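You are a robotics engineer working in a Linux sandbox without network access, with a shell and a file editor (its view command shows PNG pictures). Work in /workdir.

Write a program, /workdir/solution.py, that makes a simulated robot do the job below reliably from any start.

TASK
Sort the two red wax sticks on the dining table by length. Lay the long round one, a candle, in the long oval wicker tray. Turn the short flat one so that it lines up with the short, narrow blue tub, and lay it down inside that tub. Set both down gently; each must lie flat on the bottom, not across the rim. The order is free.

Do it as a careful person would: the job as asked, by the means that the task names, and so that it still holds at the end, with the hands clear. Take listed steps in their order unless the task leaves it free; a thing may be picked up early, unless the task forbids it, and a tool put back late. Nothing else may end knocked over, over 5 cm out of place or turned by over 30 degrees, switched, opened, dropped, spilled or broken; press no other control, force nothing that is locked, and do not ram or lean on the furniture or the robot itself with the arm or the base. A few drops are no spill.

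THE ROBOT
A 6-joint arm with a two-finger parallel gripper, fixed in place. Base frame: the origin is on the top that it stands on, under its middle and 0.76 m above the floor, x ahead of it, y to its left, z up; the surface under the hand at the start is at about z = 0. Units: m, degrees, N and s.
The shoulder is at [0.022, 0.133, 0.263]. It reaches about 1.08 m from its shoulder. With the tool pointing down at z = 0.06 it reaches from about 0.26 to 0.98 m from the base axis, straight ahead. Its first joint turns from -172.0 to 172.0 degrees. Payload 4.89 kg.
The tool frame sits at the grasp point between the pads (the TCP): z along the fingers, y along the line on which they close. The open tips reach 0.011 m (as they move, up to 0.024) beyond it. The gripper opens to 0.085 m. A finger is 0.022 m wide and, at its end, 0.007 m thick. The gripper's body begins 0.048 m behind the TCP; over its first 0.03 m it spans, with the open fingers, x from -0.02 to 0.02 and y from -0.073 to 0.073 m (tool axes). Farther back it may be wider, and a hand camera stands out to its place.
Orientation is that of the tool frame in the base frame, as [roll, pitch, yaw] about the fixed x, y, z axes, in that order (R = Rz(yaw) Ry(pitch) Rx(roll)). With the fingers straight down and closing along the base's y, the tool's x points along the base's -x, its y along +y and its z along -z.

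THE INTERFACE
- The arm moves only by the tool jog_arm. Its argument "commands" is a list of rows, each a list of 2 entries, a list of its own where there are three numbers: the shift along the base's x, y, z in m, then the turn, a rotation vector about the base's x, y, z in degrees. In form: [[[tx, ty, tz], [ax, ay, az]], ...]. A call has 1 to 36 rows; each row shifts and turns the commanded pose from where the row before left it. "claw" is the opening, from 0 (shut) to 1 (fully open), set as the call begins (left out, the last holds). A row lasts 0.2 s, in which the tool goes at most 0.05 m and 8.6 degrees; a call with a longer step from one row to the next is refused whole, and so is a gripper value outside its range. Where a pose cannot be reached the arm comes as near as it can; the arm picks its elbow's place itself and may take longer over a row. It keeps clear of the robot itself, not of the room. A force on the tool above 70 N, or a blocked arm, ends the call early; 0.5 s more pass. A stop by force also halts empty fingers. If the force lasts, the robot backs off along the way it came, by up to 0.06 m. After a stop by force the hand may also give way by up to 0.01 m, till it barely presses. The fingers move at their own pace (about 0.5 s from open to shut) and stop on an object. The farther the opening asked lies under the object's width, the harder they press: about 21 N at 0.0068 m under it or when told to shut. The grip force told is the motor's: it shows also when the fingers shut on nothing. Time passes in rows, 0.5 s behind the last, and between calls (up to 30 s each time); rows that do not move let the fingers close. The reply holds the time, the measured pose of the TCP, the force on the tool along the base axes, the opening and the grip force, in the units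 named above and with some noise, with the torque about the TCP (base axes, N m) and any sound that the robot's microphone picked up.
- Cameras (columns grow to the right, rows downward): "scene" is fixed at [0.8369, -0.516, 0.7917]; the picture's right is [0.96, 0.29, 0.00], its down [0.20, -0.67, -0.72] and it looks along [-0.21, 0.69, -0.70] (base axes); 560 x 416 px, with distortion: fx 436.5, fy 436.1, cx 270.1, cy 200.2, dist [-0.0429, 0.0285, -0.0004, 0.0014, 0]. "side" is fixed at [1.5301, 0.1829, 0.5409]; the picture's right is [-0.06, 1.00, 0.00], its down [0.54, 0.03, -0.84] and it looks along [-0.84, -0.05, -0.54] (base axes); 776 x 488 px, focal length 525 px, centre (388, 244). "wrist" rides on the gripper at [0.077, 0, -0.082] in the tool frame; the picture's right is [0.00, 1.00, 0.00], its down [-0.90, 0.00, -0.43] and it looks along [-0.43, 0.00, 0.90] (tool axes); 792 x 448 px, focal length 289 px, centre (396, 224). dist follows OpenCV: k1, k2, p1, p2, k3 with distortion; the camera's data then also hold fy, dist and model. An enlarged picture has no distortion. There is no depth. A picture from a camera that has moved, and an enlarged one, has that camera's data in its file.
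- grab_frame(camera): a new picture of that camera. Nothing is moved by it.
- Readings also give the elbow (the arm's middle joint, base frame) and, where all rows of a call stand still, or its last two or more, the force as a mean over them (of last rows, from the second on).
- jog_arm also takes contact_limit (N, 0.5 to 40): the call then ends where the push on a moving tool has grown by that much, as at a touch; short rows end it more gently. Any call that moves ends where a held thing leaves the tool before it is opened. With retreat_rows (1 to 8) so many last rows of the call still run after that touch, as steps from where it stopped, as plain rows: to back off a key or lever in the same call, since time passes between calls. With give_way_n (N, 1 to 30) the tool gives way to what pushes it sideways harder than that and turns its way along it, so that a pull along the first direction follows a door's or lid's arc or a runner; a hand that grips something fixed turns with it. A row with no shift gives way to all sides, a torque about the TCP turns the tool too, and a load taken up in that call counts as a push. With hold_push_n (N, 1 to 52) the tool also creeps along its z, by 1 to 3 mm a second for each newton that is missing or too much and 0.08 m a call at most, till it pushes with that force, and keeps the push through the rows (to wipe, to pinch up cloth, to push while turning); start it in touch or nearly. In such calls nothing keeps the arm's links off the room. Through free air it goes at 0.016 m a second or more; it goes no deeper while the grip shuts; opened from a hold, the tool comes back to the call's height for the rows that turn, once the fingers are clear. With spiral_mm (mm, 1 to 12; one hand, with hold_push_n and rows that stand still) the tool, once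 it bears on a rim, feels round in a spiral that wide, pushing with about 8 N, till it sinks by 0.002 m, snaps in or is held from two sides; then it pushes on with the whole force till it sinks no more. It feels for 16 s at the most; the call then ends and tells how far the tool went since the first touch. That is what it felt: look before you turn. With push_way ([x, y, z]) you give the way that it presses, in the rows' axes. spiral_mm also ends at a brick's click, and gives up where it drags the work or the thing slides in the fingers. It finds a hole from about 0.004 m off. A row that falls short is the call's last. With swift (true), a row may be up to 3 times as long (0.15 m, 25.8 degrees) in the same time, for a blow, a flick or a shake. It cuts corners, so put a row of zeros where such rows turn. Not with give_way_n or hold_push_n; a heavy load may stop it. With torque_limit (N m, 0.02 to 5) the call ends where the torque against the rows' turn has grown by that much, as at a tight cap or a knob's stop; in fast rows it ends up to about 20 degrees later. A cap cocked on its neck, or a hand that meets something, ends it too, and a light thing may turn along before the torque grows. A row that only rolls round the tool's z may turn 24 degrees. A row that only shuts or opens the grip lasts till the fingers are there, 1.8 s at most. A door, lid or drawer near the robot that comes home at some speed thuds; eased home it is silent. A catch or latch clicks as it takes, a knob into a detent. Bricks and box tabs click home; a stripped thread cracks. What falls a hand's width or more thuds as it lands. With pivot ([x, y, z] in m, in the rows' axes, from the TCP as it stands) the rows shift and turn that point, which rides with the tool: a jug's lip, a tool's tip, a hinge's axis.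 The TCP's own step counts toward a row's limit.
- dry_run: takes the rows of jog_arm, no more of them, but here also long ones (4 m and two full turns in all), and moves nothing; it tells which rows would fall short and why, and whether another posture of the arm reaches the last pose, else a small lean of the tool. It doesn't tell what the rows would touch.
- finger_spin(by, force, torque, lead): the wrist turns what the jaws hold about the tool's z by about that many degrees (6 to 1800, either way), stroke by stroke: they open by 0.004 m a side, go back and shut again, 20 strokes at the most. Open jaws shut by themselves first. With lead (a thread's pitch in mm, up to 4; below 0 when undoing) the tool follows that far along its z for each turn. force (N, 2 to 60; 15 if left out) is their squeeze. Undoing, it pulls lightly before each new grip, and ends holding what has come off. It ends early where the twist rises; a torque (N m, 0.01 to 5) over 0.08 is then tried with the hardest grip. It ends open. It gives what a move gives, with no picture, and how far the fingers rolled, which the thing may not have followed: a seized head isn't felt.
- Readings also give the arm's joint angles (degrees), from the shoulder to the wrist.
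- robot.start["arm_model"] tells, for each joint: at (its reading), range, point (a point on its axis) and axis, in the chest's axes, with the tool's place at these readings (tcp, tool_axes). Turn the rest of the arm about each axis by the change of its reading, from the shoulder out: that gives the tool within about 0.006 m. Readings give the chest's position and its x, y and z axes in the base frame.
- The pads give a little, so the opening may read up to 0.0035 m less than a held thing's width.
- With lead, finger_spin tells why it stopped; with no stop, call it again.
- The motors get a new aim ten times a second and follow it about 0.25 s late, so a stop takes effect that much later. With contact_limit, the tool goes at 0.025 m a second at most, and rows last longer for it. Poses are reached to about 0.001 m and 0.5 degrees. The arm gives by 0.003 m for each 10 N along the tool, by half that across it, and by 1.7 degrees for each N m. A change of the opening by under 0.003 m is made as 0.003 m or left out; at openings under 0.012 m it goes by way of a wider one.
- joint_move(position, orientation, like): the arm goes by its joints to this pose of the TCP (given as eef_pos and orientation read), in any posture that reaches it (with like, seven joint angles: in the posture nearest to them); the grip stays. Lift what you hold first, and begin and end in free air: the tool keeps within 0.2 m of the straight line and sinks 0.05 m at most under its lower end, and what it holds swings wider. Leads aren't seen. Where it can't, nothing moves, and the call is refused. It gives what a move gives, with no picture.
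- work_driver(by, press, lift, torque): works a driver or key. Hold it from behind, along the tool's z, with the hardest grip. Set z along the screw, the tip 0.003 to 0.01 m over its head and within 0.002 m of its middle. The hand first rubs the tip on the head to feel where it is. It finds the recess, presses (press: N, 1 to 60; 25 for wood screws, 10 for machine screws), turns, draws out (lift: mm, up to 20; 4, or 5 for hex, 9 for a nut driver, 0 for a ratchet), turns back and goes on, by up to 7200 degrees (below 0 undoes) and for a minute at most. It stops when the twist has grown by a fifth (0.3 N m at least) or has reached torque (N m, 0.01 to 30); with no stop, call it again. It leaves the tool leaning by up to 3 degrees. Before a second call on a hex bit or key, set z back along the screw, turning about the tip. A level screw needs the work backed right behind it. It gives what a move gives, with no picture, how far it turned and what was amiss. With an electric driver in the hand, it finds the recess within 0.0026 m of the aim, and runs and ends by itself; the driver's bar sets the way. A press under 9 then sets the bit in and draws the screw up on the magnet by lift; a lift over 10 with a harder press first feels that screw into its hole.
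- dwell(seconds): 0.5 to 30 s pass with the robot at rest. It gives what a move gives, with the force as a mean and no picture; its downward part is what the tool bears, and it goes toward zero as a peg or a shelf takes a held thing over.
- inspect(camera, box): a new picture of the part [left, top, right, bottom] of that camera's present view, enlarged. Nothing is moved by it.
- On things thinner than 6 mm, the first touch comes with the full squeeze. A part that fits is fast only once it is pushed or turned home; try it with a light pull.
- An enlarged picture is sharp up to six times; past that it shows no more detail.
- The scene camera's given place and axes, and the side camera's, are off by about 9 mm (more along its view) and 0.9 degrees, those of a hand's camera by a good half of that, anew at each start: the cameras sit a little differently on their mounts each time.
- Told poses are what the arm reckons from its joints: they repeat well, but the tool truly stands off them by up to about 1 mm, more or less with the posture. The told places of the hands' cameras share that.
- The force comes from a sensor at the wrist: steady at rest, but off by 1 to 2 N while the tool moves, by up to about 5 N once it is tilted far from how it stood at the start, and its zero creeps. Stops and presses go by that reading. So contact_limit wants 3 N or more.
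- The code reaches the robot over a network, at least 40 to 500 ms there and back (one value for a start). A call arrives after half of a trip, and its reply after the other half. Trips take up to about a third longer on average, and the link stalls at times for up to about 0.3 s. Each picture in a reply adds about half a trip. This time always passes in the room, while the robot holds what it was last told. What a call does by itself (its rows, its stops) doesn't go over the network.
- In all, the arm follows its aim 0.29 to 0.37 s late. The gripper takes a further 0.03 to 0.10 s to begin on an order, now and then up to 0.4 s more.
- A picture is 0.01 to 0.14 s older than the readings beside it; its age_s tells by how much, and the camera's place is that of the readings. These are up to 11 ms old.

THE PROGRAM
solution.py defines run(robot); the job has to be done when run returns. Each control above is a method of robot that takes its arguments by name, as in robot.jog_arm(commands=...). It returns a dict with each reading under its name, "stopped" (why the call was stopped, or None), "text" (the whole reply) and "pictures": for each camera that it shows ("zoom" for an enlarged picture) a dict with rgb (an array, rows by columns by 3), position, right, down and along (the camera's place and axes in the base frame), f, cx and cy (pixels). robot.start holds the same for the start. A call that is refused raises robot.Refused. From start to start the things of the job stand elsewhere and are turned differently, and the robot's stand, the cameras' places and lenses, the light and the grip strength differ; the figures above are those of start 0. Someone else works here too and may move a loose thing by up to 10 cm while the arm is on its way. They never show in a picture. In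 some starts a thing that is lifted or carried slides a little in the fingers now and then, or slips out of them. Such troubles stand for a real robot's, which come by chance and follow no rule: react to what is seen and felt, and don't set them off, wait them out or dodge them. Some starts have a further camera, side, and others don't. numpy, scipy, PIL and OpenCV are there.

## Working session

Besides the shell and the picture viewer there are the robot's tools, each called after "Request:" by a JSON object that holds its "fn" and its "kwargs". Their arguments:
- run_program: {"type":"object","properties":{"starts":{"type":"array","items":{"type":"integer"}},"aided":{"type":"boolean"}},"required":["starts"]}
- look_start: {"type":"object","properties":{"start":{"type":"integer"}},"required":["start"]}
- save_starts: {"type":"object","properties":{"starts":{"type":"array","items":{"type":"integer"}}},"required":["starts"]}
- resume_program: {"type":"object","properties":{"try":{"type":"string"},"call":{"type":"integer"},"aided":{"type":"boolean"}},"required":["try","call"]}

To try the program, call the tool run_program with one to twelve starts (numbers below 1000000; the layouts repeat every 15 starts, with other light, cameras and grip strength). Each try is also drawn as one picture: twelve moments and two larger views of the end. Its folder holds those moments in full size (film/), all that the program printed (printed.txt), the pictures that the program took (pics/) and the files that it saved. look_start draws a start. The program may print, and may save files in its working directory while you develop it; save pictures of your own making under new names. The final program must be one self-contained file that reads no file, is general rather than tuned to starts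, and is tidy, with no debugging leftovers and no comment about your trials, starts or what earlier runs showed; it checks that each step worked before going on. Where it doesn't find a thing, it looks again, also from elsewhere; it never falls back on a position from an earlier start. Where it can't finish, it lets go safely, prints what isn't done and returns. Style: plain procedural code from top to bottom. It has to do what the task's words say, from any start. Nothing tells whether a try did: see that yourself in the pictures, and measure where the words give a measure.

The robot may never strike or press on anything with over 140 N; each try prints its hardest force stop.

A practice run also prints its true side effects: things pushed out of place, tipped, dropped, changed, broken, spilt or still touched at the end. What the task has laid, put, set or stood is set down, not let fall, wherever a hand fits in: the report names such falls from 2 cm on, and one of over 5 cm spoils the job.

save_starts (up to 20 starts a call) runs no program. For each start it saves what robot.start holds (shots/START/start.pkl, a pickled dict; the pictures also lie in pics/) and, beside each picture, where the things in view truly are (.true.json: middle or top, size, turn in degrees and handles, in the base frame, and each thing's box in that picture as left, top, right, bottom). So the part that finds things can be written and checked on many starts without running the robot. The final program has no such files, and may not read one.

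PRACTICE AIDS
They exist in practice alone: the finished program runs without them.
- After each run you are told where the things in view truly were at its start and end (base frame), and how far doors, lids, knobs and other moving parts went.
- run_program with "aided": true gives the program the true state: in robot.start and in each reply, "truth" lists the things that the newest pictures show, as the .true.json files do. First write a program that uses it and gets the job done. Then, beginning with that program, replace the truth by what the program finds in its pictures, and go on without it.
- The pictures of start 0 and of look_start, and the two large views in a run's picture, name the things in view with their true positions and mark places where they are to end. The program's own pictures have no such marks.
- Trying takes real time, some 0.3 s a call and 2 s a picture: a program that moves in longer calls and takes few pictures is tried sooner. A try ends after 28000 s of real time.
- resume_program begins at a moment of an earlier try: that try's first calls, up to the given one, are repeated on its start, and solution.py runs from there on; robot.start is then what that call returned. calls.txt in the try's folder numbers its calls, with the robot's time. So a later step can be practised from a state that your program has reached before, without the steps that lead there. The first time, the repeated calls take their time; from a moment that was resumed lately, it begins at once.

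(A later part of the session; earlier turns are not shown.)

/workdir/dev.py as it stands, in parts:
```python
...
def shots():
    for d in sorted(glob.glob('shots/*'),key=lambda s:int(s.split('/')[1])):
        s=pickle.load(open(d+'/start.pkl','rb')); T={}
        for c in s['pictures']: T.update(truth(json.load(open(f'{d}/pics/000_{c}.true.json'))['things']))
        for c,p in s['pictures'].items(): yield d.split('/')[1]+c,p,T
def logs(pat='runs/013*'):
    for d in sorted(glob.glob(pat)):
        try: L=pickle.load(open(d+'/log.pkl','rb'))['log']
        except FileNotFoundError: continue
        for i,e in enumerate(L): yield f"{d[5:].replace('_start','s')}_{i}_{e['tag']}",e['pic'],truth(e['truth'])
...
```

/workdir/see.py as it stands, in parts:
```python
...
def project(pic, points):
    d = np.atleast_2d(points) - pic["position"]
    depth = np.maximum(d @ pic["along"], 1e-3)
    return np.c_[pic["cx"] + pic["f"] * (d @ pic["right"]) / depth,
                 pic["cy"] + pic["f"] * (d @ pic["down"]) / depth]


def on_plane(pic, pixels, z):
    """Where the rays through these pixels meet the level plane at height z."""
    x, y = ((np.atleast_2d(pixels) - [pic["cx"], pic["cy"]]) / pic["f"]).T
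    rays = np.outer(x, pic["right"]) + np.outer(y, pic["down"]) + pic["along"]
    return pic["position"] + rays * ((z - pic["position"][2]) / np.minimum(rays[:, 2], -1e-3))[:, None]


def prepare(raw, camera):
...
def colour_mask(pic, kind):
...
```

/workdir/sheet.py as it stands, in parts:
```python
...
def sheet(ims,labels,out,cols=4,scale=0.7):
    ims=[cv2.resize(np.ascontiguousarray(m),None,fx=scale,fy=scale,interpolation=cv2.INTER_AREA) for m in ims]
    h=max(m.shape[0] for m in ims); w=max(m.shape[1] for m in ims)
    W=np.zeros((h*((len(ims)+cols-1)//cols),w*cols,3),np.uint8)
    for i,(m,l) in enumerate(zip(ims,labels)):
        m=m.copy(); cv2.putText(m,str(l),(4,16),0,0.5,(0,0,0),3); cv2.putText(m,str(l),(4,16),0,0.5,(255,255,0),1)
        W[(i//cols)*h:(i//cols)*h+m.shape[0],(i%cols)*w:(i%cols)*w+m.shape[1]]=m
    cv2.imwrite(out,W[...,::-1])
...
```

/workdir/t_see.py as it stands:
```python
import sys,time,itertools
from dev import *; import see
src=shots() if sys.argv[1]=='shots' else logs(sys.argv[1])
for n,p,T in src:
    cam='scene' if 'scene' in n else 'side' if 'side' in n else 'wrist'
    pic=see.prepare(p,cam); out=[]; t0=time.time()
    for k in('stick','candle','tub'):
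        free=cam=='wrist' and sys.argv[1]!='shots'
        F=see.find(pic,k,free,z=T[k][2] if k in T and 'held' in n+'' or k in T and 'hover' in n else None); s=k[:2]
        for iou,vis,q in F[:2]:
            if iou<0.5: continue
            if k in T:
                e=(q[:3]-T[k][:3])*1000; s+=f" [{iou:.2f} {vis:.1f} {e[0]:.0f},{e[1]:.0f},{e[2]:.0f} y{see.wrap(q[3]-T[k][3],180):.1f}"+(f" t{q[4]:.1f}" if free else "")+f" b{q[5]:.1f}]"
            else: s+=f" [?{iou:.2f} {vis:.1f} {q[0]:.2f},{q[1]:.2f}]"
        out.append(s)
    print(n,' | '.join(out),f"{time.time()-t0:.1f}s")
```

```bash
cd /workdir && python t_see.py 'runs/013_start17' | cut -c1-250;  python t_see.py 'runs/013_start2*' | cut -c1-250 | grep -v "_tub st\|_stick st"
```

```text
013s17_0_over st [0.88 1.0 2,-6,-7 y1.1 t-1.6 b-0.8] [0.76 0.6 -204,-471,-32 y-55.4 t5.4 b-2.3] | ca | tu [0.93 0.9 8,-5,-8 y-0.2 t0.0 b-1.1] 0.1s
013s17_1_tub st [0.51 0.6 -188,-402,61 y-65.0 t16.6 b-3.2] | ca [0.95 1.0 1,-5,-5 y3.7 t-2.8 b-0.4] | tu [0.92 0.9 -2,-5,-5 y-0.1 t-0.0 b-1.3] 0.1s
013s17_2_tub st [0.93 1.0 0,0,-17 y-1.5 t2.5 b-1.2] | ca [0.61 0.6 285,391,40 y62.3 t-7.4 b0.1] | tu [0.92 0.9 2,-7,-5 y0.2 t0.0 b-1.6] 0.1s
013s17_3_tub st [0.95 0.5 5,-18,0 y-4.1 t3.6 b-0.5] [0.56 0.6 -176,119,18 y-69.9 t-19.3 b0.1] | ca [0.54 0.3 249,414,0 y56.4 t0.0 b-0.5] | tu [0.98 0.9 11,3,-21 y0.1 t-0.0 b0.3] 0.1s
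013s17_4_tray st [0.93 0.8 1,3,-21 y0.3 t0.5 b-1.0] | ca [0.57 0.6 305,402,36 y66.6 t-11.8 b0.4] | tu [0.98 1.0 5,-7,-11 y-0.0 t0.0 b-0.3] 0.1s
013s17_5_stick st [0.91 1.0 0,-6,-7 y0.0 t-1.2 b-0.8] [0.81 0.6 -204,-389,34 y-23.8 t-14.7 b-2.0] | ca [0.95 0.7 29,-33,-14 y-26.4 t16.0 b-0.7] | tu 0.1s
013s17_6_stick st [0.97 1.0 6,-3,-6 y0.5 t-6.9 b-0.1] [0.78 0.9 -178,99,113 y88.4 t-45.7 b0.6] | ca | tu [0.92 0.8 11,-1,-7 y0.5 t0.0 b-2.0] 0.1s
013s17_7_stick st [0.91 0.9 6,1,-7 y0.4 t0.3 b-0.9] [0.82 1.0 -164,131,51 y84.0 t-35.4 b1.0] | ca | tu 0.1s
013s17_8_stick_pre st [0.98 1.0 8,-3,-12 y0.6 t-1.3 b0.2] | ca [0.63 0.6 288,446,17 y55.6 t0.5 b-0.3] | tu 0.0s
013s17_9_stick_at st [0.98 1.0 7,-3,-9 y0.5 t-1.2 b-0.4] | ca | tu 0.0s
013s17_10_stick_held st [0.98 1.0 6,-3,-11 y1.1 t-0.7 b-0.6] | ca | tu 0.0s
013s17_11_tub_hover st [0.99 1.0 7,-1,-10 y0.3 t-0.6 b-0.4] | ca | tu [0.53 0.5 7,-1,-11 y0.2 t-0.0 b-0.4] 0.1s
013s17_12_tub_open st [0.98 0.9 7,1,-6 y1.1 t-0.2 b-0.6] | ca | tu [0.58 0.4 7,-1,-10 y0.4 t-0.0 b-0.5] 0.1s
013s17_13_tub_done st [0.97 1.0 7,-0,-6 y1.1 t2.2 b-0.6] | ca [0.75 0.6 377,92,22 y79.0 t2.1 b-0.3] | tu [0.99 0.9 7,-1,-11 y0.3 t-0.0 b0.2] 0.0s
013s17_14_tub_done2 st [0.97 1.1 8,-1,-14 y1.1 t-2.9 b0.3] | ca | tu [0.99 1.0 8,-2,-12 y0.2 t-0.0 b-0.1] 0.1s
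013s17_15_candle st [0.70 0.7 7,-5,-17 y6.0 t5.6 b-3.6] [0.51 0.6 -352,-32,70 y-78.7 t-7.7 b-3.0] | ca [0.97 1.0 -4,-3,-7 y-0.5 t3.8 b-0.2] [0.60 0.6 319,32,-8 y79.3 t0.6 b-0.8] | tu [0.95 1.0 6,-2,-17 y-0.1 t0.0 b-1.2] 0.1s
013s17_16_candle st [0.59 0.7 -380,-48,62 y-76.2 t-19.1 b-4.0] | ca [0.96 1.0 1,-7,-10 y1.0 t2.4 b-0.3] | tu [0.69 0.0 50,-6,1 y49.7 t-0.0 b-0.4] 0.1s
013s17_17_candle st [0.85 0.5 35,7,-25 y3.9 t4.5 b-1.7] [0.78 0.9 -323,514,4 y44.3 t-19.7 b-0.3] | ca [0.95 0.3 313,29,2 y79.8 t1.5 b-0.3] [0.95 1.0 7,-1,-14 y0.3 t-1.6 b-0.4] | tu [0.93 0.1 34,-46,0 y0.6 t-0.0 b-0.5] 0.2s
013s17_18_candle_pre st [0.61 0.6 -378,-54,35 y-77.4 t-22.5 b-2.6] | ca [0.99 1.0 0,-6,-12 y1.0 t-0.5 b0.0] | tu 0.1s
013s17_19_candle_at st [0.72 0.7 -386,-49,5 y-78.7 t-31.5 b-3.2] | ca [0.98 0.9 1,-6,-9 y1.0 t0.1 b-0.5] | tu 0.1s
013s17_20_candle_held st | ca [0.97 0.9 1,-7,-11 y0.4 t-0.3 b-0.6] | tu 0.0s
013s17_21_tray_hover st [0.95 0.9 -44,-27,-36 y4.6 t-4.7 b-0.8] | ca [0.97 0.9 -4,-4,-11 y0.6 t0.7 b-0.7] | tu [0.95 0.8 -11,-10,-13 y0.7 t-0.0 b-0.9] 0.1s
013s17_22_tray_done st [0.95 0.9 -37,-23,-35 y3.8 t-5.0 b-0.9] [0.61 0.6 186,52,35 y40.5 t-22.1 b-3.1] | ca [0.97 1.0 -5,-4,-11 y0.6 t-0.1 b-0.5] | tu [0.95 0.9 -11,-10,-14 y0.5 t-0.0 b-0.8] 0.1s
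013s17_23_tray_done2 st [0.96 1.0 4,-8,-7 y1.3 t2.7 b-0.3] | ca [0.91 0.9 5,-5,-12 y-0.1 t-1.2 b-0.7] | tu [0.97 1.0 4,-8,-11 y0.2 t0.0 b-0.4] 0.1s
013s20_0_over st [0.87 0.9 -2,2,17 y-1.0 t-1.9 b-1.0] [0.64 1.0 47,286,38 y-47.6 t-34.2 b1.6] | ca [0.60 0.7 487,98,16 y63.7 t13.4 b0.8] | tu [0.91 0.9 -0,4,17 y0.1 t0.0 b-1.1] 0.1s
013s20_4_tray st | ca | tu [0.98 0.6 0,2,8 y0.4 t-0.0 b-0.5] 0.0s
013s20_8_stick_pre st [0.98 1.0 1,2,6 y0.2 t1.0 b0.2] | ca [0.53 0.2 427,191,27 y57.9 t-6.1 b-0.4] | tu 0.1s
013s20_9_stick_at st [0.99 1.0 -0,3,7 y0.0 t0.1 b0.1] | ca [0.54 0.1 424,195,21 y57.9 t-3.0 b-0.5] | tu 0.0s
013s20_10_stick_held st [0.98 0.9 1,3,6 y-0.1 t-0.4 b-0.6] | ca [0.85 0.7 488,103,65 y57.9 t0.4 b-0.3] | tu 0.0s
013s20_11_tub_hover st [0.99 1.0 -2,0,8 y0.2 t-0.1 b-0.3] | ca [0.85 0.7 399,-116,66 y-36.8 t-0.5 b-0.4] | tu [0.53 0.5 -5,-0,9 y0.0 t0.0 b-0.3] 0.1s
013s20_12_tub_open st [0.98 0.9 -2,2,9 y0.1 t-0.3 b-0.6] | ca [0.52 0.1 311,-165,28 y-36.9 t0.5 b-0.4] | tu 0.1s
013s20_13_tub_done st [0.98 1.0 -3,1,9 y0.1 t-0.8 b-0.4] | ca [0.52 0.3 314,-163,34 y-36.9 t1.2 b-0.3] | tu [0.99 0.9 -4,-0,9 y0.0 t-0.0 b0.1] 0.1s
013s20_14_tub_done2 st [0.99 1.0 -2,1,7 y0.2 t-1.2 b0.0] | ca | tu [0.98 1.0 -4,0,9 y0.1 t-0.0 b0.1] [0.63 0.4 951,-314,-89 y-42.6 t-0.0 b-3.6] 0.1s
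013s20_15_candle st [0.53 0.6 -337,147,74 y37.4 t-14.3 b-2.9] | ca [0.97 1.0 2,-2,7 y0.1 t-1.2 b0.0] | tu 0.1s
013s20_16_candle st [0.61 0.7 44,-27,-14 y8.0 t5.8 b-4.2] [0.56 0.7 -357,172,73 y37.6 t-18.6 b-3.1] | ca [0.94 1.0 4,-1,1 y-0.4 t-3.6 b-0.1] [0.57 0.6 398,-189,-26 y-34.4 t1.7 b-1.7] | tu [0.93 0.8 7,0,11 y0.2 t0.0 b-1.8] 0.1s
013s20_17_candle st [0.62 0.7 -387,125,34 y33.5 t-7.9 b-4.0] [0.59 0.5 70,-60,-44 y-27.4 t-17.6 b-2.8] | ca [0.75 0.8 -18,-42,4 y0.3 t0.9 b-0.3] | tu [0.63 0.1 -83,415,94 y-45.1 t-0.0 b-0.3] 0.1s
013s20_18_candle_pre st [0.65 0.7 -396,197,-144 y66.4 t-26.4 b-3.3] | ca [0.98 1.0 3,2,5 y-0.1 t-1.9 b-0.1] | tu 0.1s
013s20_19_candle_at st | ca [0.99 1.0 3,2,7 y-0.1 t-1.3 b-0.2] | tu 0.1s
013s20_20_candle_held st [0.71 0.8 -360,173,29 y38.9 t26.5 b-1.1] | ca [0.72 0.8 8,11,9 y2.9 t43.5 b-0.6] | tu 0.1s
013s20_21_candle_lost st | ca [0.94 1.0 4,1,5 y0.1 t-1.9 b-0.1] | tu 0.0s
013s20_22_candle_pre st | ca [0.89 1.0 3,1,10 y0.3 t1.4 b-0.3] | tu 0.0s
013s20_23_candle_at st | ca [0.71 0.8 0,-1,28 y1.7 t13.4 b-1.0] | tu 0.0s
013s20_24_candle_held st [0.72 0.8 -360,175,18 y39.3 t15.6 b-1.4] | ca [0.74 0.8 8,9,-3 y4.7 t37.8 b-0.6] | tu 0.1s
013s20_25_candle_lost st | ca [0.95 1.0 4,1,2 y-0.1 t-4.8 b0.1] | tu 0.0s
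013s20_26_candle_pre st | ca [0.89 1.0 3,1,10 y0.3 t1.4 b-0.2] | tu 0.0s
013s20_27_candle_at st | ca [0.73 0.8 0,-1,26 y1.6 t12.2 b-0.6] | tu 0.0s
013s20_28_candle_held st [0.72 0.8 -360,174,20 y39.4 t18.3 b-1.4] | ca [0.73 0.8 6,6,5 y3.8 t33.5 b-0.8] | tu 0.1s
013s20_29_candle_lost st | ca [0.94 1.0 4,1,1 y-0.2 t-5.8 b0.1] | tu 0.0s
013s20_30_candle_pre st | ca [0.83 0.9 2,0,21 y0.9 t8.4 b-0.7] | tu 0.0s
013s20_31_candle_at st | ca [0.73 0.8 -1,-2,32 y1.9 t15.9 b-0.8] | tu 0.0s
013s20_32_candle_held st [0.72 0.8 -360,174,21 y39.5 t19.9 b-1.3] | ca [0.75 0.8 8,9,2 y4.4 t38.3 b-0.6] | tu 0.1s
013s20_33_candle_lost st | ca [0.95 1.0 4,2,0 y-0.1 t-6.0 b0.1] | tu 0.0s
013s20_34_tray_hover st | ca | tu 0.0s
013s20_35_candle st [0.53 0.6 -340,149,82 y36.2 t-11.8 b-2.8] | ca [0.98 1.1 3,-2,7 y0.0 t-0.5 b0.1] | tu 0.1s
013s20_36_candle st [0.61 0.6 45,-27,-16 y8.4 t6.0 b-4.2] [0.51 0.6 -363,177,73 y35.1 t-18.2 b-2.8] | ca [0.88 0.9 3,-1,1 y-0.4 t-3.7 b-0.1] [0.58 0.6 405,-192,-28 y-36.1 t0.4 b-1.8] | tu [0.94 0.8 10,-3,7 y0.3 t0.0 b-1.6] 0.2s
013s20_37_candle st [0.63 0.7 -393,126,33 y32.9 t-9.4 b-4.0] | ca [0.72 0.8 -20,-47,3 y-0.4 t-0.8 b-0.3] | tu 0.1s
013s20_38_candle_pre st | ca [0.88 1.0 4,1,6 y0.0 t-1.4 b-0.1] | tu 0.0s
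013s20_39_candle_at st | ca [0.75 0.8 -1,-2,34 y2.1 t17.2 b-0.8] | tu 0.0s
013s20_40_candle_held st [0.72 0.8 -359,175,18 y39.3 t16.5 b-1.4] | ca [0.74 0.8 8,9,-0 y4.4 t37.7 b-0.7] | tu 0.0s
013s20_41_candle_lost st | ca [0.95 1.0 4,2,2 y-0.1 t-4.7 b0.0] | tu 0.0s
013s20_42_candle_pre st | ca [0.89 1.0 3,1,9 y0.2 t1.2 b-0.2] | tu 0.0s
013s20_43_candle_at st | ca [0.75 0.8 2,0,17 y0.8 t6.6 b-0.5] | tu 0.0s
013s20_44_candle_held st [0.72 0.8 -359,175,16 y39.2 t14.7 b-1.4] | ca [0.74 0.8 9,10,-4 y4.8 t38.4 b-0.6] | tu 0.1s
013s20_45_candle_lost st | ca [0.95 1.0 4,2,2 y-0.1 t-5.0 b0.1] | tu 0.0s
013s20_46_candle_pre st | ca [0.88 1.0 3,1,6 y0.1 t-1.1 b-0.3] | tu 0.0s
013s20_47_candle_at st | ca [0.71 0.7 -1,-2,32 y1.9 t15.8 b-0.7] | tu 0.1s
013s20_48_candle_held st [0.72 0.8 -358,175,13 y38.6 t10.8 b-1.4] | ca [0.74 0.8 9,10,-6 y4.6 t38.2 b-0.6] | tu 0.1s
013s20_49_candle_lost st | ca [0.94 1.0 4,2,1 y-0.1 t-5.0 b0.1] | tu 0.0s
013s20_50_candle_pre st | ca [0.89 1.0 4,1,7 y0.1 t-0.9 b-0.1] | tu 0.0s
013s20_51_candle_at st | ca [0.71 0.7 -1,-2,32 y2.0 t15.6 b-0.7] | tu 0.0s
013s20_52_candle_held st [0.72 0.8 -359,175,17 y39.2 t15.1 b-1.5] | ca [0.74 0.8 9,10,-5 y4.7 t38.6 b-0.7] | tu 0.1s
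013s20_53_candle_lost st | ca [0.95 1.0 4,2,0 y-0.1 t-5.8 b0.1] | tu 0.0s
013s20_54_tray_hover st | ca | tu 0.0s
013s20_55_candle st [0.53 0.7 -342,151,73 y37.0 t-10.4 b-3.1] | ca [0.96 1.0 2,-2,7 y0.2 t-0.9 b0.1] | tu 0.1s
013s20_56_candle st [0.64 0.7 45,-29,-17 y26.6 t18.1 b-3.8] [0.51 0.6 -364,176,71 y35.0 t-18.0 b-2.9] | ca [0.88 0.9 3,-1,1 y-0.4 t-3.6 b-0.2] [0.57 0.6 405,-192,-27 y-36.5 t0.0 b-1.7] | tu [0.94 0.8 11,-5,6 y0.4 t0.0 b-1.5] 0.1s
013s20_57_candle st [0.63 0.7 -394,124,33 y33.0 t-9.0 b-4.0] [0.57 0.5 71,-64,-46 y-30.3 t-19.2 b-2.8] | ca [0.73 0.8 -20,-47,3 y-0.4 t-0.6 b-0.4] | tu 0.1s
013s20_58_candle_pre st | ca [0.89 1.0 3,1,6 y0.0 t-1.5 b-0.1] | tu 0.0s
013s20_59_candle_at st | ca [0.74 0.8 -1,-2,32 y1.9 t16.1 b-0.8] | tu 0.0s
013s20_60_candle_held st [0.72 0.8 -356,177,2 y37.0 t-7.7 b-2.5] | ca [0.72 0.9 9,8,-17 y3.9 t33.9 b-0.5] | tu 0.1s
013s20_61_candle_lost st | ca [0.94 1.0 3,2,4 y0.0 t-2.4 b-0.1] | tu 0.0s
013s20_62_candle_pre st | ca [0.88 1.0 3,1,10 y0.3 t1.7 b-0.3] | tu 0.1s
013s20_63_candle_at st | ca | tu 0.0s
013s20_64_candle_held st [0.72 0.8 -359,175,15 y38.8 t12.5 b-1.4] | ca [0.74 0.8 7,7,-0 y4.2 t34.6 b-0.7] | tu 0.1s
013s20_65_candle_lost st | ca [0.94 1.0 4,1,3 y-0.1 t-3.7 b0.0] | tu 0.0s
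013s20_66_candle_pre st | ca [0.87 0.9 3,1,10 y0.3 t1.5 b-0.3] | tu 0.1s
013s20_67_candle_at st | ca | tu 0.0s
013s20_68_candle_held st [0.72 0.8 -359,175,13 y39.0 t11.4 b-1.6] | ca [0.73 0.8 9,10,-8 y4.9 t37.9 b-0.7] | tu 0.1s
013s20_69_candle_lost st | ca [0.94 1.0 4,1,3 y-0.1 t-3.6 b0.1] | tu 0.0s
013s20_70_candle_pre st | ca [0.89 1.0 3,2,8 y0.1 t-0.1 b-0.2] | tu 0.0s
013s20_71_candle_at st | ca [0.70 0.8 1,-0,23 y1.3 t10.2 b-0.6] | tu 0.1s
013s20_72_candle_held st [0.72 0.8 -360,175,20 y39.3 t17.7 b-1.3] | ca [0.76 0.8 8,9,2 y4.3 t38.2 b-0.6] | tu 0.1s
013s20_73_candle_lost st | ca [0.94 1.0 4,2,1 y-0.1 t-4.9 b0.1] | tu 0.0s
013s20_74_tray_hover st | ca | tu 0.0s
013s20_75_tray_done st | ca | tu 0.0s
013s20_76_tray_done2 st | ca | tu [0.58 0.3 1,3,8 y0.4 t0.0 b-0.4] 0.1s
013s21_0_over st [0.95 1.1 -11,-2,7 y-0.3 t-5.2 b0.1] | ca | tu [0.94 1.0 1,-3,-21 y1.2 t0.0 b0.1] 0.1s
013s21_4_tray st | ca | tu 0.0s
013s21_8_stick_pre st [0.97 1.0 -3,-4,-5 y-0.3 t-0.2 b0.3] [0.82 0.9 -187,177,29 y62.7 t-22.9 b-0.3] | ca [0.65 0.7 321,377,25 y35.7 t1.3 b-0.2] | tu 0.1s
013s21_9_stick_at st [0.99 1.0 -2,-4,-3 y-0.3 t-1.1 b0.0] | ca [0.55 0.1 285,274,13 y35.7 t1.7 b-0.5] | tu 0.0s
013s21_10_stick_held st [0.98 1.0 -2,-3,-5 y-0.1 t0.4 b-0.0] | ca [0.81 0.7 321,377,58 y35.9 t0.6 b-0.3] | tu 0.1s
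013s21_11_tub_hover st [0.98 1.0 -4,1,-3 y-0.1 t1.6 b-0.4] | ca [0.81 0.7 441,-150,57 y-45.1 t2.1 b-0.3] | tu [0.50 0.5 -6,2,-2 y0.6 t0.0 b-0.5] 0.1s
013s21_12_tub_open st [0.99 1.0 -2,2,-3 y-0.1 t3.5 b-0.2] | ca [0.79 0.7 440,-150,28 y-45.1 t2.7 b-0.6] | tu [0.54 0.4 -5,2,-2 y0.3 t0.0 b-0.4] 0.1s
013s21_13_tub_done st [0.99 1.0 -4,2,-4 y-0.2 t3.0 b0.1] | ca [0.54 0.3 334,-131,25 y-45.2 t-5.7 b-0.4] | tu [0.98 0.9 -5,2,-4 y0.3 t0.0 b0.4] 0.1s
013s21_14_tub_done2 st [0.98 1.1 -6,3,-3 y-0.4 t4.2 b0.2] | ca | tu [0.98 1.0 -6,2,-7 y-0.2 t0.0 b0.4] 0.1s
013s21_15_candle st [0.88 0.7 35,-11,-20 y-1.8 t3.2 b-1.1] [0.51 0.6 -406,182,75 y42.1 t-6.9 b-2.7] | ca [0.97 1.0 2,6,-8 y-1.7 t-4.2 b-0.0] [0.51 0.5 375,-140,-8 y-45.2 t-0.3 b-0.9] | tu [0.97 0.8 13,1,-8 y0.5 t0.0 b-0.7] 0.1s
013s21_16_candle st [0.89 0.7 27,-4,-10 y1.2 t-2.7 b-0.8] [0.51 0.6 -447,157,78 y43.2 t9.8 b-2.8] | ca [0.93 1.0 -7,5,2 y-1.4 t-4.4 b-0.5] | tu 0.1s
013s21_17_candle st [0.92 1.0 -2,-3,-2 y0.2 t8.7 b-0.4] [0.57 0.7 -442,118,67 y44.1 t19.0 b-4.4] | ca [0.97 1.0 -5,-2,-13 y-0.2 t2.5 b-0.2] [0.87 1.0 389,-147,11 y-43.5 t21.0 b0.6] | tu [0.96 0.8 -4,-5,-9 y-0.2 t0.0 b-0.6] 0.2s
013s21_18_candle_pre st [0.59 0.7 -440,124,47 y48.6 t17.1 b-3.3] | ca [0.98 1.0 -6,-3,-3 y0.1 t-0.6 b-0.2] | tu [0.96 0.8 -7,-2,-6 y0.1 t0.0 b-0.6] 0.1s
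013s21_19_candle_at st [0.59 0.7 -440,124,46 y48.7 t16.5 b-3.3] | ca [0.98 1.0 -6,-3,-4 y0.1 t-0.5 b-0.2] | tu [0.96 0.8 -9,-2,-6 y0.2 t0.0 b-0.6] 0.1s
013s21_20_candle_held st [0.67 0.8 -442,121,21 y44.8 t13.1 b-4.7] | ca [0.97 0.9 -6,-2,1 y0.1 t0.1 b-0.5] | tu [0.95 0.8 -9,-1,-6 y0.2 t0.0 b-0.6] 0.1s
013s21_21_candle_lost st [0.58 0.7 -442,125,49 y45.8 t16.1 b-3.0] | ca [0.98 1.0 -6,-3,-4 y0.1 t-0.6 b-0.2] | tu [0.95 0.8 -9,-2,-6 y0.2 t0.0 b-0.6] 0.1s
013s21_22_candle_pre st [0.59 0.7 -439,122,47 y41.3 t16.5 b-3.3] | ca [0.98 1.0 -6,-3,-4 y0.1 t-0.5 b-0.2] | tu [0.95 0.8 -9,-1,-5 y0.2 t0.0 b-0.6] 0.1s
013s21_23_candle_at st [0.59 0.7 -440,124,46 y48.6 t16.8 b-3.3] | ca [0.98 1.0 -6,-2,-3 y0.1 t-0.8 b-0.3] | tu [0.95 0.8 -9,-1,-5 y0.2 t0.0 b-0.6] 0.1s
013s21_24_candle_held st [0.66 0.8 -442,121,23 y44.7 t13.0 b-4.7] | ca [0.96 0.9 -6,-2,1 y0.1 t0.3 b-0.5] | tu [0.95 0.8 -8,-2,-6 y0.1 t0.0 b-0.6] 0.1s
013s21_25_candle_lost st [0.58 0.7 -438,123,48 y41.3 t16.2 b-3.3] | ca [0.98 1.0 -6,-2,-4 y0.1 t-0.8 b-0.2] | tu [0.95 0.8 -9,-1,-6 y0.1 t0.0 b-0.6] 0.1s
013s21_26_candle_pre st [0.59 0.7 -440,124,46 y48.8 t17.0 b-3.3] | ca [0.98 1.0 -6,-2,-3 y0.1 t-0.9 b-0.3] | tu [0.95 0.8 -9,-1,-6 y0.2 t0.0 b-0.7] 0.1s
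013s21_27_candle_at st [0.59 0.7 -440,124,45 y48.7 t16.9 b-3.3] | ca [0.98 1.0 -6,-2,-3 y0.2 t-1.0 b-0.3] | tu [0.95 0.8 -8,-1,-6 y0.2 t0.0 b-0.6] 0.1s
013s21_28_candle_held st [0.67 0.8 -442,121,21 y44.7 t12.7 b-4.7] [0.50 0.6 -336,728,-7 y62.9 t24.5 b-0.8] | ca [0.97 0.9 -5,-2,2 y0.0 t1.8 b-0.5] | tu [0.95 0.8 -6,-2,-7 y0.1 t0.0 b-0.6] 0.1s
013s21_29_candle_lost st [0.58 0.7 -439,123,48 y41.4 t16.4 b-3.3] | ca [0.98 1.0 -6,-2,-5 y0.1 t0.1 b-0.2] | tu [0.95 0.8 -8,-1,-6 y0.1 t0.0 b-0.6] 0.1s
013s21_30_candle_pre st [0.59 0.7 -439,122,45 y41.4 t16.8 b-3.3] | ca [0.98 1.0 -6,-2,-3 y0.1 t-1.0 b-0.2] | tu [0.95 0.8 -8,-2,-6 y0.2 t0.0 b-0.6] 0.1s
013s21_31_candle_at st [0.59 0.7 -439,122,45 y41.3 t16.4 b-3.3] | ca [0.98 1.0 -6,-2,-4 y0.1 t-0.5 b-0.2] | tu [0.95 0.8 -9,-2,-6 y0.2 t0.0 b-0.6] 0.1s
013s21_32_candle_held st [0.66 0.8 -441,122,22 y45.2 t13.0 b-4.7] [0.60 0.5 -311,716,-12 y36.5 t21.2 b-1.0] | ca [0.96 0.9 -6,-2,1 y0.1 t0.6 b-0.5] | tu [0.95 0.8 -9,-2,-6 y0.2 t0.0 b-0.6] 0.2s
013s21_33_candle_lost st [0.59 0.7 -439,123,48 y41.5 t16.2 b-3.4] | ca [0.98 1.0 -6,-2,-3 y0.1 t-0.8 b-0.3] | tu [0.95 0.8 -8,-2,-6 y0.1 t0.0 b-0.6] 0.1s
013s21_34_tray_hover st | ca | tu 0.0s
013s21_35_candle st [0.89 0.7 35,-11,-19 y-1.6 t3.0 b-1.2] [0.50 0.6 -406,184,79 y42.6 t-6.1 b-2.7] | ca [0.98 1.0 1,6,-5 y-0.5 t-0.9 b-0.1] [0.52 0.5 374,-141,-8 y-44.8 t-0.7 b-0.9] | tu [0.97 0.8 12,0,-8 y0.6 t0.0 b-0.7] 0.1s
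013s21_36_candle st [0.90 0.8 19,-2,-10 y-0.5 t2.4 b-0.8] [0.51 0.6 -446,157,76 y43.2 t9.4 b-2.8] | ca [0.95 1.0 -7,5,1 y-1.4 t-4.3 b-0.5] | tu 0.1s
013s21_37_candle st [0.94 1.0 -2,-3,-2 y-0.0 t8.6 b-0.3] [0.57 0.7 -442,118,67 y44.2 t18.7 b-4.4] | ca [0.97 1.0 -5,-1,-14 y-0.2 t3.7 b-0.2] [0.87 1.1 388,-147,12 y-43.6 t21.0 b0.7] | tu [0.96 0.8 -6,-5,-8 y-0.3 t0.0 b-0.6] 0.2s
013s21_38_candle_pre st [0.59 0.7 -439,122,47 y41.2 t16.5 b-3.3] | ca [0.98 1.0 -6,-3,-5 y0.1 t-0.4 b-0.1] | tu [0.95 0.8 -9,-2,-6 y0.1 t0.0 b-0.6] 0.1s
013s21_39_candle_at st [0.59 0.7 -439,122,47 y41.5 t16.6 b-3.3] | ca [0.98 1.0 -6,-3,-4 y0.1 t-0.5 b-0.2] | tu [0.96 0.8 -8,-2,-6 y0.1 t0.0 b-0.6] 0.1s
013s21_40_candle_held st [0.66 0.8 -441,122,21 y45.2 t12.7 b-4.6] | ca [0.96 0.9 -5,-2,1 y0.1 t0.5 b-0.5] | tu [0.96 0.8 -8,-2,-6 y0.1 t0.0 b-0.6] 0.1s
013s21_41_candle_lost st [0.58 0.7 -438,123,46 y41.4 t16.2 b-3.3] | ca [0.98 1.0 -6,-2,-3 y0.1 t-0.7 b-0.3] | tu [0.95 0.8 -10,-1,-5 y0.1 t0.0 b-0.6] 0.1s
013s21_42_candle_pre st [0.59 0.7 -440,124,46 y48.6 t16.5 b-3.3] | ca [0.98 1.0 -6,-2,-4 y0.0 t-0.7 b-0.2] | tu [0.95 0.8 -8,-2,-6 y0.1 t0.0 b-0.6] 0.1s
013s21_43_candle_at st [0.58 0.6 -438,120,48 y44.2 t17.7 b-3.0] | ca [0.98 1.0 -6,-2,-3 y0.1 t-0.8 b-0.3] | tu [0.95 0.8 -8,-2,-6 y0.1 t0.0 b-0.6] 0.1s
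013s21_44_candle_held st [0.67 0.8 -442,121,21 y44.7 t12.7 b-4.6] [0.67 0.5 -304,739,-19 y33.3 t18.6 b-1.2] | ca [0.96 0.9 -5,-2,1 y0.0 t0.2 b-0.5] | tu [0.95 0.8 -8,-2,-6 y0.1 t0.0 b-0.6] 0.1s
013s21_45_candle_lost st [0.59 0.7 -440,124,48 y48.8 t16.1 b-3.4] | ca [0.98 1.0 -6,-2,-4 y0.1 t-0.6 b-0.2] | tu [0.96 0.8 -9,-2,-6 y0.1 t0.0 b-0.6] 0.1s
013s21_46_candle_pre st [0.59 0.7 -439,122,46 y41.6 t16.9 b-3.3] | ca [0.98 1.0 -6,-3,-3 y0.1 t-0.8 b-0.2] | tu [0.95 0.8 -8,-2,-6 y0.1 t0.0 b-0.6] 0.1s
013s21_47_candle_at st [0.59 0.7 -440,124,47 y48.8 t17.2 b-3.3] | ca [0.98 1.0 -6,-3,-4 y0.1 t-0.6 b-0.2] | tu [0.96 0.8 -8,-2,-6 y0.1 t0.0 b-0.6] 0.1s
013s21_48_candle_held st [0.66 0.8 -442,122,22 y45.7 t13.6 b-4.5] | ca [0.96 0.9 -6,-2,1 y0.1 t0.8 b-0.5] | tu [0.95 0.8 -8,-2,-6 y0.2 t0.0 b-0.6] 0.1s
013s21_49_candle_lost st [0.58 0.7 -439,124,48 y48.7 t15.9 b-3.3] | ca [0.98 1.0 -6,-2,-4 y0.1 t-0.7 b-0.2] | tu [0.95 0.8 -10,-1,-6 y0.1 t0.0 b-0.6] 0.1s
013s21_50_candle_pre st [0.59 0.7 -440,124,45 y48.6 t18.0 b-3.3] | ca [0.98 1.0 -6,-2,-4 y0.1 t-0.5 b-0.2] | tu [0.96 0.8 -7,-2,-6 y0.2 t0.0 b-0.6] 0.1s
013s21_51_candle_at st [0.59 0.7 -440,124,45 y48.6 t17.0 b-3.3] | ca [0.98 1.0 -6,-2,-3 y0.1 t-0.8 b-0.2] | tu [0.96 0.8 -6,-2,-7 y0.2 t0.0 b-0.6] 0.1s
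013s21_52_candle_held st [0.70 0.4 -302,747,-21 y35.4 t16.8 b-1.3] [0.67 0.8 -442,121,18 y44.8 t12.1 b-4.6] | ca [0.96 0.9 -6,-2,0 y0.1 t0.5 b-0.5] | tu [0.96 0.8 -7,-2,-7 y0.2 t0.0 b-0.6] 0.1s
013s21_53_candle_lost st [0.58 0.7 -440,124,48 y48.6 t16.7 b-3.4] | ca [0.98 1.0 -6,-3,-3 y0.1 t-1.1 b-0.3] | tu [0.95 0.8 -9,-2,-6 y0.2 t0.0 b-0.6] 0.1s
013s21_54_tray_hover st | ca | tu 0.0s
013s21_55_candle st [0.88 0.7 34,-11,-20 y-1.6 t3.4 b-1.2] | ca [0.96 1.0 2,6,-7 y-1.4 t-3.2 b-0.2] | tu [0.97 0.8 13,0,-9 y0.6 t0.0 b-0.6] 0.1s
013s21_56_candle st [0.89 0.7 23,-3,-9 y0.4 t-0.4 b-0.7] [0.51 0.6 -444,157,73 y43.6 t10.1 b-2.8] | ca [0.96 1.0 -7,5,1 y-1.3 t-4.1 b-0.4] | tu 0.1s
013s21_57_candle st [0.95 1.0 -2,-4,-2 y0.1 t8.7 b-0.3] [0.57 0.7 -442,118,66 y44.2 t18.6 b-4.4] | ca [0.97 1.0 -5,-1,-13 y-0.2 t3.0 b-0.2] [0.88 1.1 388,-147,12 y-43.5 t21.0 b0.7] | tu [0.96 0.8 -6,-5,-8 y-0.2 t-0.0 b-0.5] 0.2s
013s21_58_candle_pre st [0.59 0.7 -439,122,47 y41.4 t16.8 b-3.3] | ca [0.98 1.0 -6,-2,-4 y0.1 t-0.7 b-0.2] | tu [0.96 0.8 -9,-1,-6 y0.2 t0.0 b-0.6] 0.1s
013s21_59_candle_at st [0.58 0.6 -438,120,48 y44.3 t15.6 b-3.0] | ca [0.98 1.0 -6,-2,-4 y0.1 t-0.7 b-0.3] | tu [0.96 0.8 -8,-2,-6 y0.2 t0.0 b-0.6] 0.2s
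013s21_60_candle_held st [0.66 0.8 -441,121,23 y44.6 t13.6 b-4.7] | ca [0.97 0.9 -5,-2,1 y0.1 t1.0 b-0.5] | tu [0.95 0.8 -7,-2,-6 y0.2 t0.0 b-0.6] 0.1s
013s21_61_candle_lost st [0.58 0.7 -440,124,49 y48.6 t16.0 b-3.3] | ca [0.97 1.0 -6,-2,-2 y0.1 t-1.2 b-0.3] | tu [0.95 0.8 -10,-1,-5 y0.2 t0.0 b-0.6] 0.1s
013s21_62_candle_pre st [0.59 0.7 -440,124,47 y48.7 t17.0 b-3.3] | ca [0.98 1.0 -6,-2,-4 y0.1 t-0.1 b-0.2] | tu [0.95 0.8 -9,-1,-6 y0.2 t0.0 b-0.6] 0.1s
013s21_63_candle_at st [0.59 0.7 -440,124,46 y48.6 t17.3 b-3.3] | ca [0.98 1.0 -6,-2,-4 y0.1 t-0.5 b-0.2] | tu [0.95 0.8 -9,-1,-6 y0.2 t0.0 b-0.6] 0.1s
013s21_64_candle_held st [0.66 0.8 -442,121,22 y44.6 t12.7 b-4.7] [0.64 0.4 -308,723,-14 y33.7 t20.4 b-1.1] | ca [0.96 0.9 -5,-2,1 y0.1 t0.6 b-0.5] | tu [0.95 0.8 -8,-2,-6 y0.2 t0.0 b-0.6] 0.1s
013s21_65_candle_lost st [0.58 0.7 -441,125,49 y45.7 t15.3 b-3.0] | ca [0.98 1.0 -6,-2,-3 y0.1 t-0.8 b-0.3] | tu [0.95 0.8 -7,-2,-6 y0.1 t0.0 b-0.5] 0.1s
013s21_66_candle_pre st [0.59 0.7 -438,123,45 y41.4 t16.8 b-3.3] | ca [0.98 1.0 -6,-3,-4 y0.1 t-0.7 b-0.2] | tu [0.96 0.8 -8,-2,-6 y0.2 t0.0 b-0.6] 0.1s
013s21_67_candle_at st [0.59 0.7 -439,122,46 y41.3 t17.1 b-3.3] | ca [0.98 1.0 -6,-3,-4 y0.1 t-0.7 b-0.2] | tu [0.96 0.8 -8,-2,-6 y0.2 t0.0 b-0.6] 0.1s
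013s21_68_candle_held st [0.71 0.8 -331,715,-6 y73.8 t21.6 b-0.9] [0.66 0.8 -442,121,22 y44.7 t13.3 b-4.7] | ca [0.96 0.9 -5,-2,1 y0.1 t0.7 b-0.5] | tu [0.96 0.8 -7,-2,-7 y0.2 t0.0 b-0.6] 0.1s
013s21_69_candle_lost st [0.58 0.7 -440,124,48 y48.5 t16.0 b-3.3] | ca [0.98 1.0 -6,-3,-3 y0.1 t-0.9 b-0.3] | tu [0.95 0.8 -10,-2,-6 y0.2 t0.0 b-0.6] 0.1s
013s21_70_candle_pre st [0.59 0.7 -440,124,46 y48.7 t16.8 b-3.3] | ca [0.98 1.0 -6,-2,-4 y0.1 t-0.7 b-0.2] | tu [0.95 0.8 -8,-2,-6 y0.2 t0.0 b-0.6] 0.1s
013s21_71_candle_at st [0.58 0.7 -439,126,44 y45.7 t12.4 b-3.2] | ca [0.98 1.0 -6,-3,-4 y0.1 t-0.2 b-0.2] | tu [0.95 0.8 -8,-2,-6 y0.2 t0.0 b-0.6] 0.1s
013s21_72_candle_held st [0.67 0.8 -442,121,20 y44.8 t12.6 b-4.7] [0.59 0.4 -318,687,-6 y34.4 t25.6 b-0.8] | ca [0.96 0.9 -6,-3,1 y0.1 t1.5 b-0.5] | tu [0.95 0.8 -7,-2,-7 y0.1 t0.0 b-0.6] 0.1s
013s21_73_candle_lost st [0.58 0.7 -440,124,49 y48.8 t16.3 b-3.3] | ca [0.98 1.0 -6,-2,-3 y0.1 t-0.6 b-0.3] | tu [0.95 0.8 -9,-1,-6 y0.2 t0.0 b-0.6] 0.1s
013s21_74_tray_hover st | ca | tu 0.0s
013s21_75_tray_done st | ca | tu 0.0s
013s21_76_tray_done2 st | ca | tu 0.0s
```

```bash
cd /workdir && python - <<'E'
from dev import *; from sheet import sheet; import see
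ims=[];ls=[]
for n,p,T in logs('runs/013_start2*'):
    if any(n.startswith(t) for t in('013s20_17_','013s20_20_','013s20_22_','013s20_23_','013s21_17_','013s21_4_','013s21_14_','013s20_4_','013s21_11_')):
        pic=see.prepare(p,'wrist'); im=p['rgb'].copy()
        for k,c in(('stick',(0,255,0)),('tub',(255,255,0))):
            cv2.drawContours(im,cv2.findContours(see.colour_mask(pic,k),cv2.RETR_EXTERNAL,cv2.CHAIN_APPROX_NONE)[0],-1,c,1)
        ims.append(im); ls.append(n)
sheet(ims,ls,'pics/sheet.png',3,0.8)
E
```

```text
(no output)
```

View /workdir/pics/sheet.png

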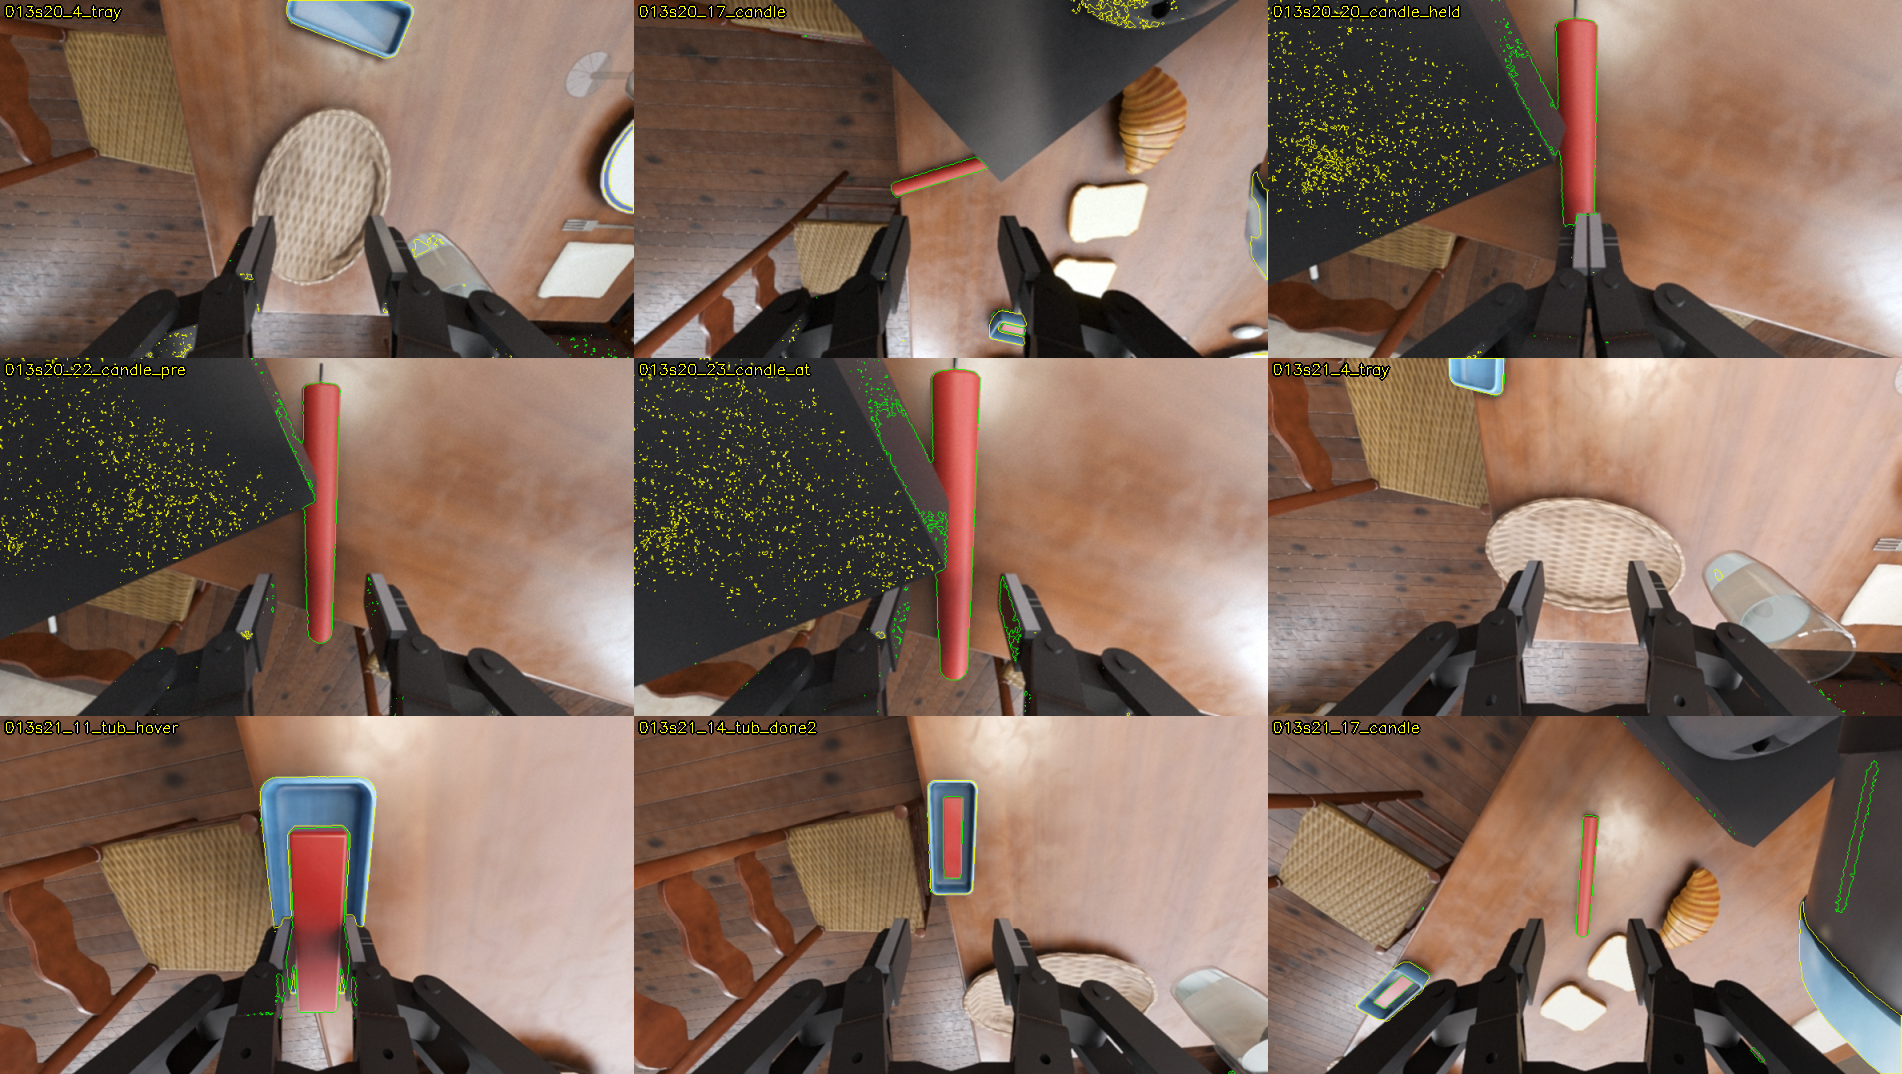

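```bash
cd /workdir && python - <<'E'
from dev import *; from sheet import sheet; import see
P={n:(p,T) for n,p,T in logs('runs/013_start2*')}
def ray(p,uv):
    d=p['along']+np.array(p['right'])*(uv[0]-p['cx'])/p['f']+np.array(p['down'])*(uv[1]-p['cy'])/p['f']; return np.array(p['position']),d/np.linalg.norm(d)
def tri(R):
    A=sum(np.eye(3)-np.outer(d,d) for o,d in R); b=sum((np.eye(3)-np.outer(d,d))@o for o,d in R); x=np.linalg.solve(A,b)
    return x.round(3),[round(np.linalg.norm(np.cross(x-o,d)),4) for o,d in R]
g=lambda n:P[n][0]
print(P['013s20_17_candle'][1]['candle'])
print('top corner',tri([ray(g('013s20_17_candle'),((1002-634)/.8,182/.8)),ray(g('013s20_20_candle_held'),((1557-1268)/.8,155/.8)),ray(g('013s20_22_candle_pre'),(311/.8,(502-358)/.8)),ray(g('013s20_23_candle_at'),((937-634)/.8,(571-358)/.8))]))
print('bottom corner',tri([ray(g('013s20_20_candle_held'),((1566-1268)/.8,126/.8)),ray(g('013s20_22_candle_pre'),(316/.8,(482-358)/.8)),ray(g('013s20_23_candle_at'),((948-634)/.8,(500-358)/.8))]))
for n in('013s20_17_candle','013s21_17_candle','013s20_22_candle_pre'): print(n,np.round(g(n)['position'],3))
print(see.on_plane(see.prepare(g('013s21_17_candle'),'wrist'),np.array([[(1754-1268)/.8,(847-716)/.8],[(1612-1268)/.8,0],[(1835-1268)/.8,(768-716)/.8]]),0.07).round(3))
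print(see.on_plane(see.prepare(g('013s20_17_candle'),'wrist'),np.array([[(1002-634)/.8,182/.8],[(838-634)/.8,0],[(1228-634)/.8,0]]),0.07).round(3))
import pickle; s=pickle.load(open('shots/5/start.pkl','rb')); print(s.keys()); print(s['arm_model'])
E
```

```text
[ 1.36e-01 -2.70e-01  1.10e-02  2.46e+02  0.00e+00]
top corner (array([ 0.153, -0.213,  0.108]), [np.float64(0.0014), np.float64(0.0019), np.float64(0.0005), np.float64(0.0015)])
bottom corner (array([ 0.152, -0.216,  0.064]), [np.float64(0.0009), np.float64(0.0011), np.float64(0.0002)])
013s20_17_candle [ 0.035 -0.177  0.332]
013s21_17_candle [ 0.208 -0.04   0.332]
013s20_22_candle_pre [ 0.162 -0.196  0.171]
[[ 0.136  0.149  0.07 ]
 [ 0.147 -0.058  0.07 ]
 [ 0.039  0.143  0.07 ]]
[[ 0.172 -0.218  0.07 ]
 [-0.078 -0.215  0.07 ]
 [ 0.164  0.047  0.07 ]]
dict_keys(['stopped', 'text', 'time_s', 'eef_pos', 'orientation', 'wrist_force', 'torque', 'grip_width', 'grasp_force', 'joint angles', 'elbow', 'chest position', 'chest axes', 'pictures', 'arm_model'])
{'at': [-30.68, 5.13, 0.0, 116.24, 121.37, 90.02, -30.5], 'range': [[-170.0, 170.0], [-95.0, 112.0], [0.0, 0.0], [2.0, 164.0], [-66.0, 273.0], [-170.0, 170.0], [-175.0, 175.0]], 'point': [[0.06, 0.0, 0.0], [0.1304, 0.1187, 0.0], [0.1304, 0.1187, 0.0], [0.0962, -0.0134, 0.4233], [0.3841, -0.1841, 0.2193], [0.4489, -0.0749, 0.2193], [0.5349, -0.126, 0.1193]], 'axis': [[0.0, 0.0, 1.0], [0.5102, 0.8601, 0.0], [0.0, 0.0, 0.0], [0.5102, 0.8601, 0.0], [-0.5102, -0.8601, 0.0], [-0.8601, 0.5102, -0.0001], [-0.0001, -0.0003, -1.0]], 'slides': [False, False, False, False, False, False, False], 'tcp': [0.5349, -0.126, -0.0227], 'tool_axes': [[-1.0, 0.0031, 0.0001], [0.0031, 1.0, -0.0003], [-0.0001, -0.0003, -1.0]]}
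```

View /workdir/shots/5/pics/000_side.png

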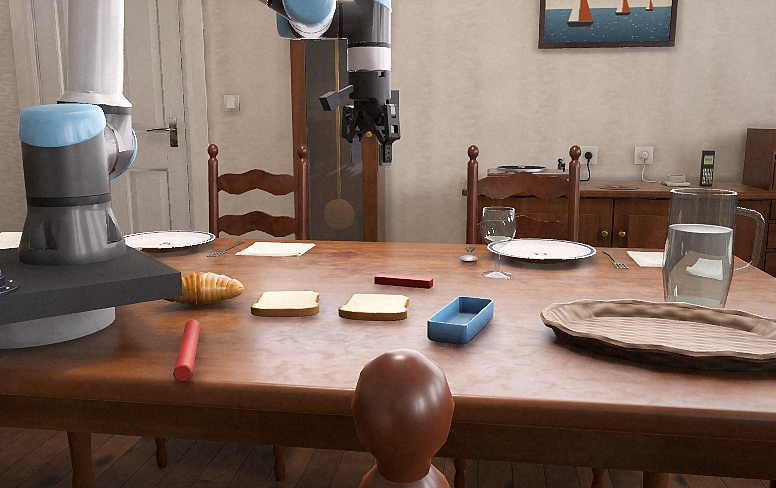

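```bash
cd /workdir && cat > t_tray.py <<'E'
from dev import *; from sheet import sheet; import see, itertools
ims=[];ls=[]
def ortho(pic,c,half=0.32,res=0.003,z=0.015):
    g=np.arange(-half,half,res); X,Y=np.meshgrid(g+c[0],g+c[1],indexing='ij')
    uv=see.project(pic,np.c_[X.ravel(),Y.ravel(),np.full(X.size,z)]).reshape(*X.shape,2).astype('f')
    return cv2.remap(pic['rgb'],uv,None,cv2.INTER_LINEAR)
for n,p,T in itertools.chain(shots(),logs()):
    if 'tray' not in T or n not in('0scene','4scene','5scene','8scene','9scene','13scene','15scene','17scene','4side','013s17_4_tray','013s18_4_tray','013s20_4_tray','013s21_4_tray','013s21_0_over'): continue
    pic=see.prepare(p,'x'); o=ortho(pic,T['tray'])
    R,G,B=o.transpose(2,0,1); L=np.log(G+20)
    band=cv2.GaussianBlur(L,(0,0),0.7)-cv2.GaussianBlur(L,(0,0),2.5)
    tex=cv2.medianBlur(np.clip(cv2.GaussianBlur(np.abs(band),(0,0),1.5)*4000,0,255).astype('u1'),9)
    s=cv2.GaussianBlur(o,(0,0),1); R,G,B=s.transpose(2,0,1)
    hue=60*(G-B)/(R-B+2)
    jet=lambda a:cv2.applyColorMap(np.clip(a,0,255).astype('u1'),cv2.COLORMAP_JET)[...,::-1]
    ims+=[o.astype('u1'),jet(tex),jet((hue-10)*9),jet((R-G)/(R+20)*600)]; ls+=[n,'','','']
sheet(ims,ls,'pics/sheet.png',8,1)
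E
python t_tray.py
```

```text
(no output)
```

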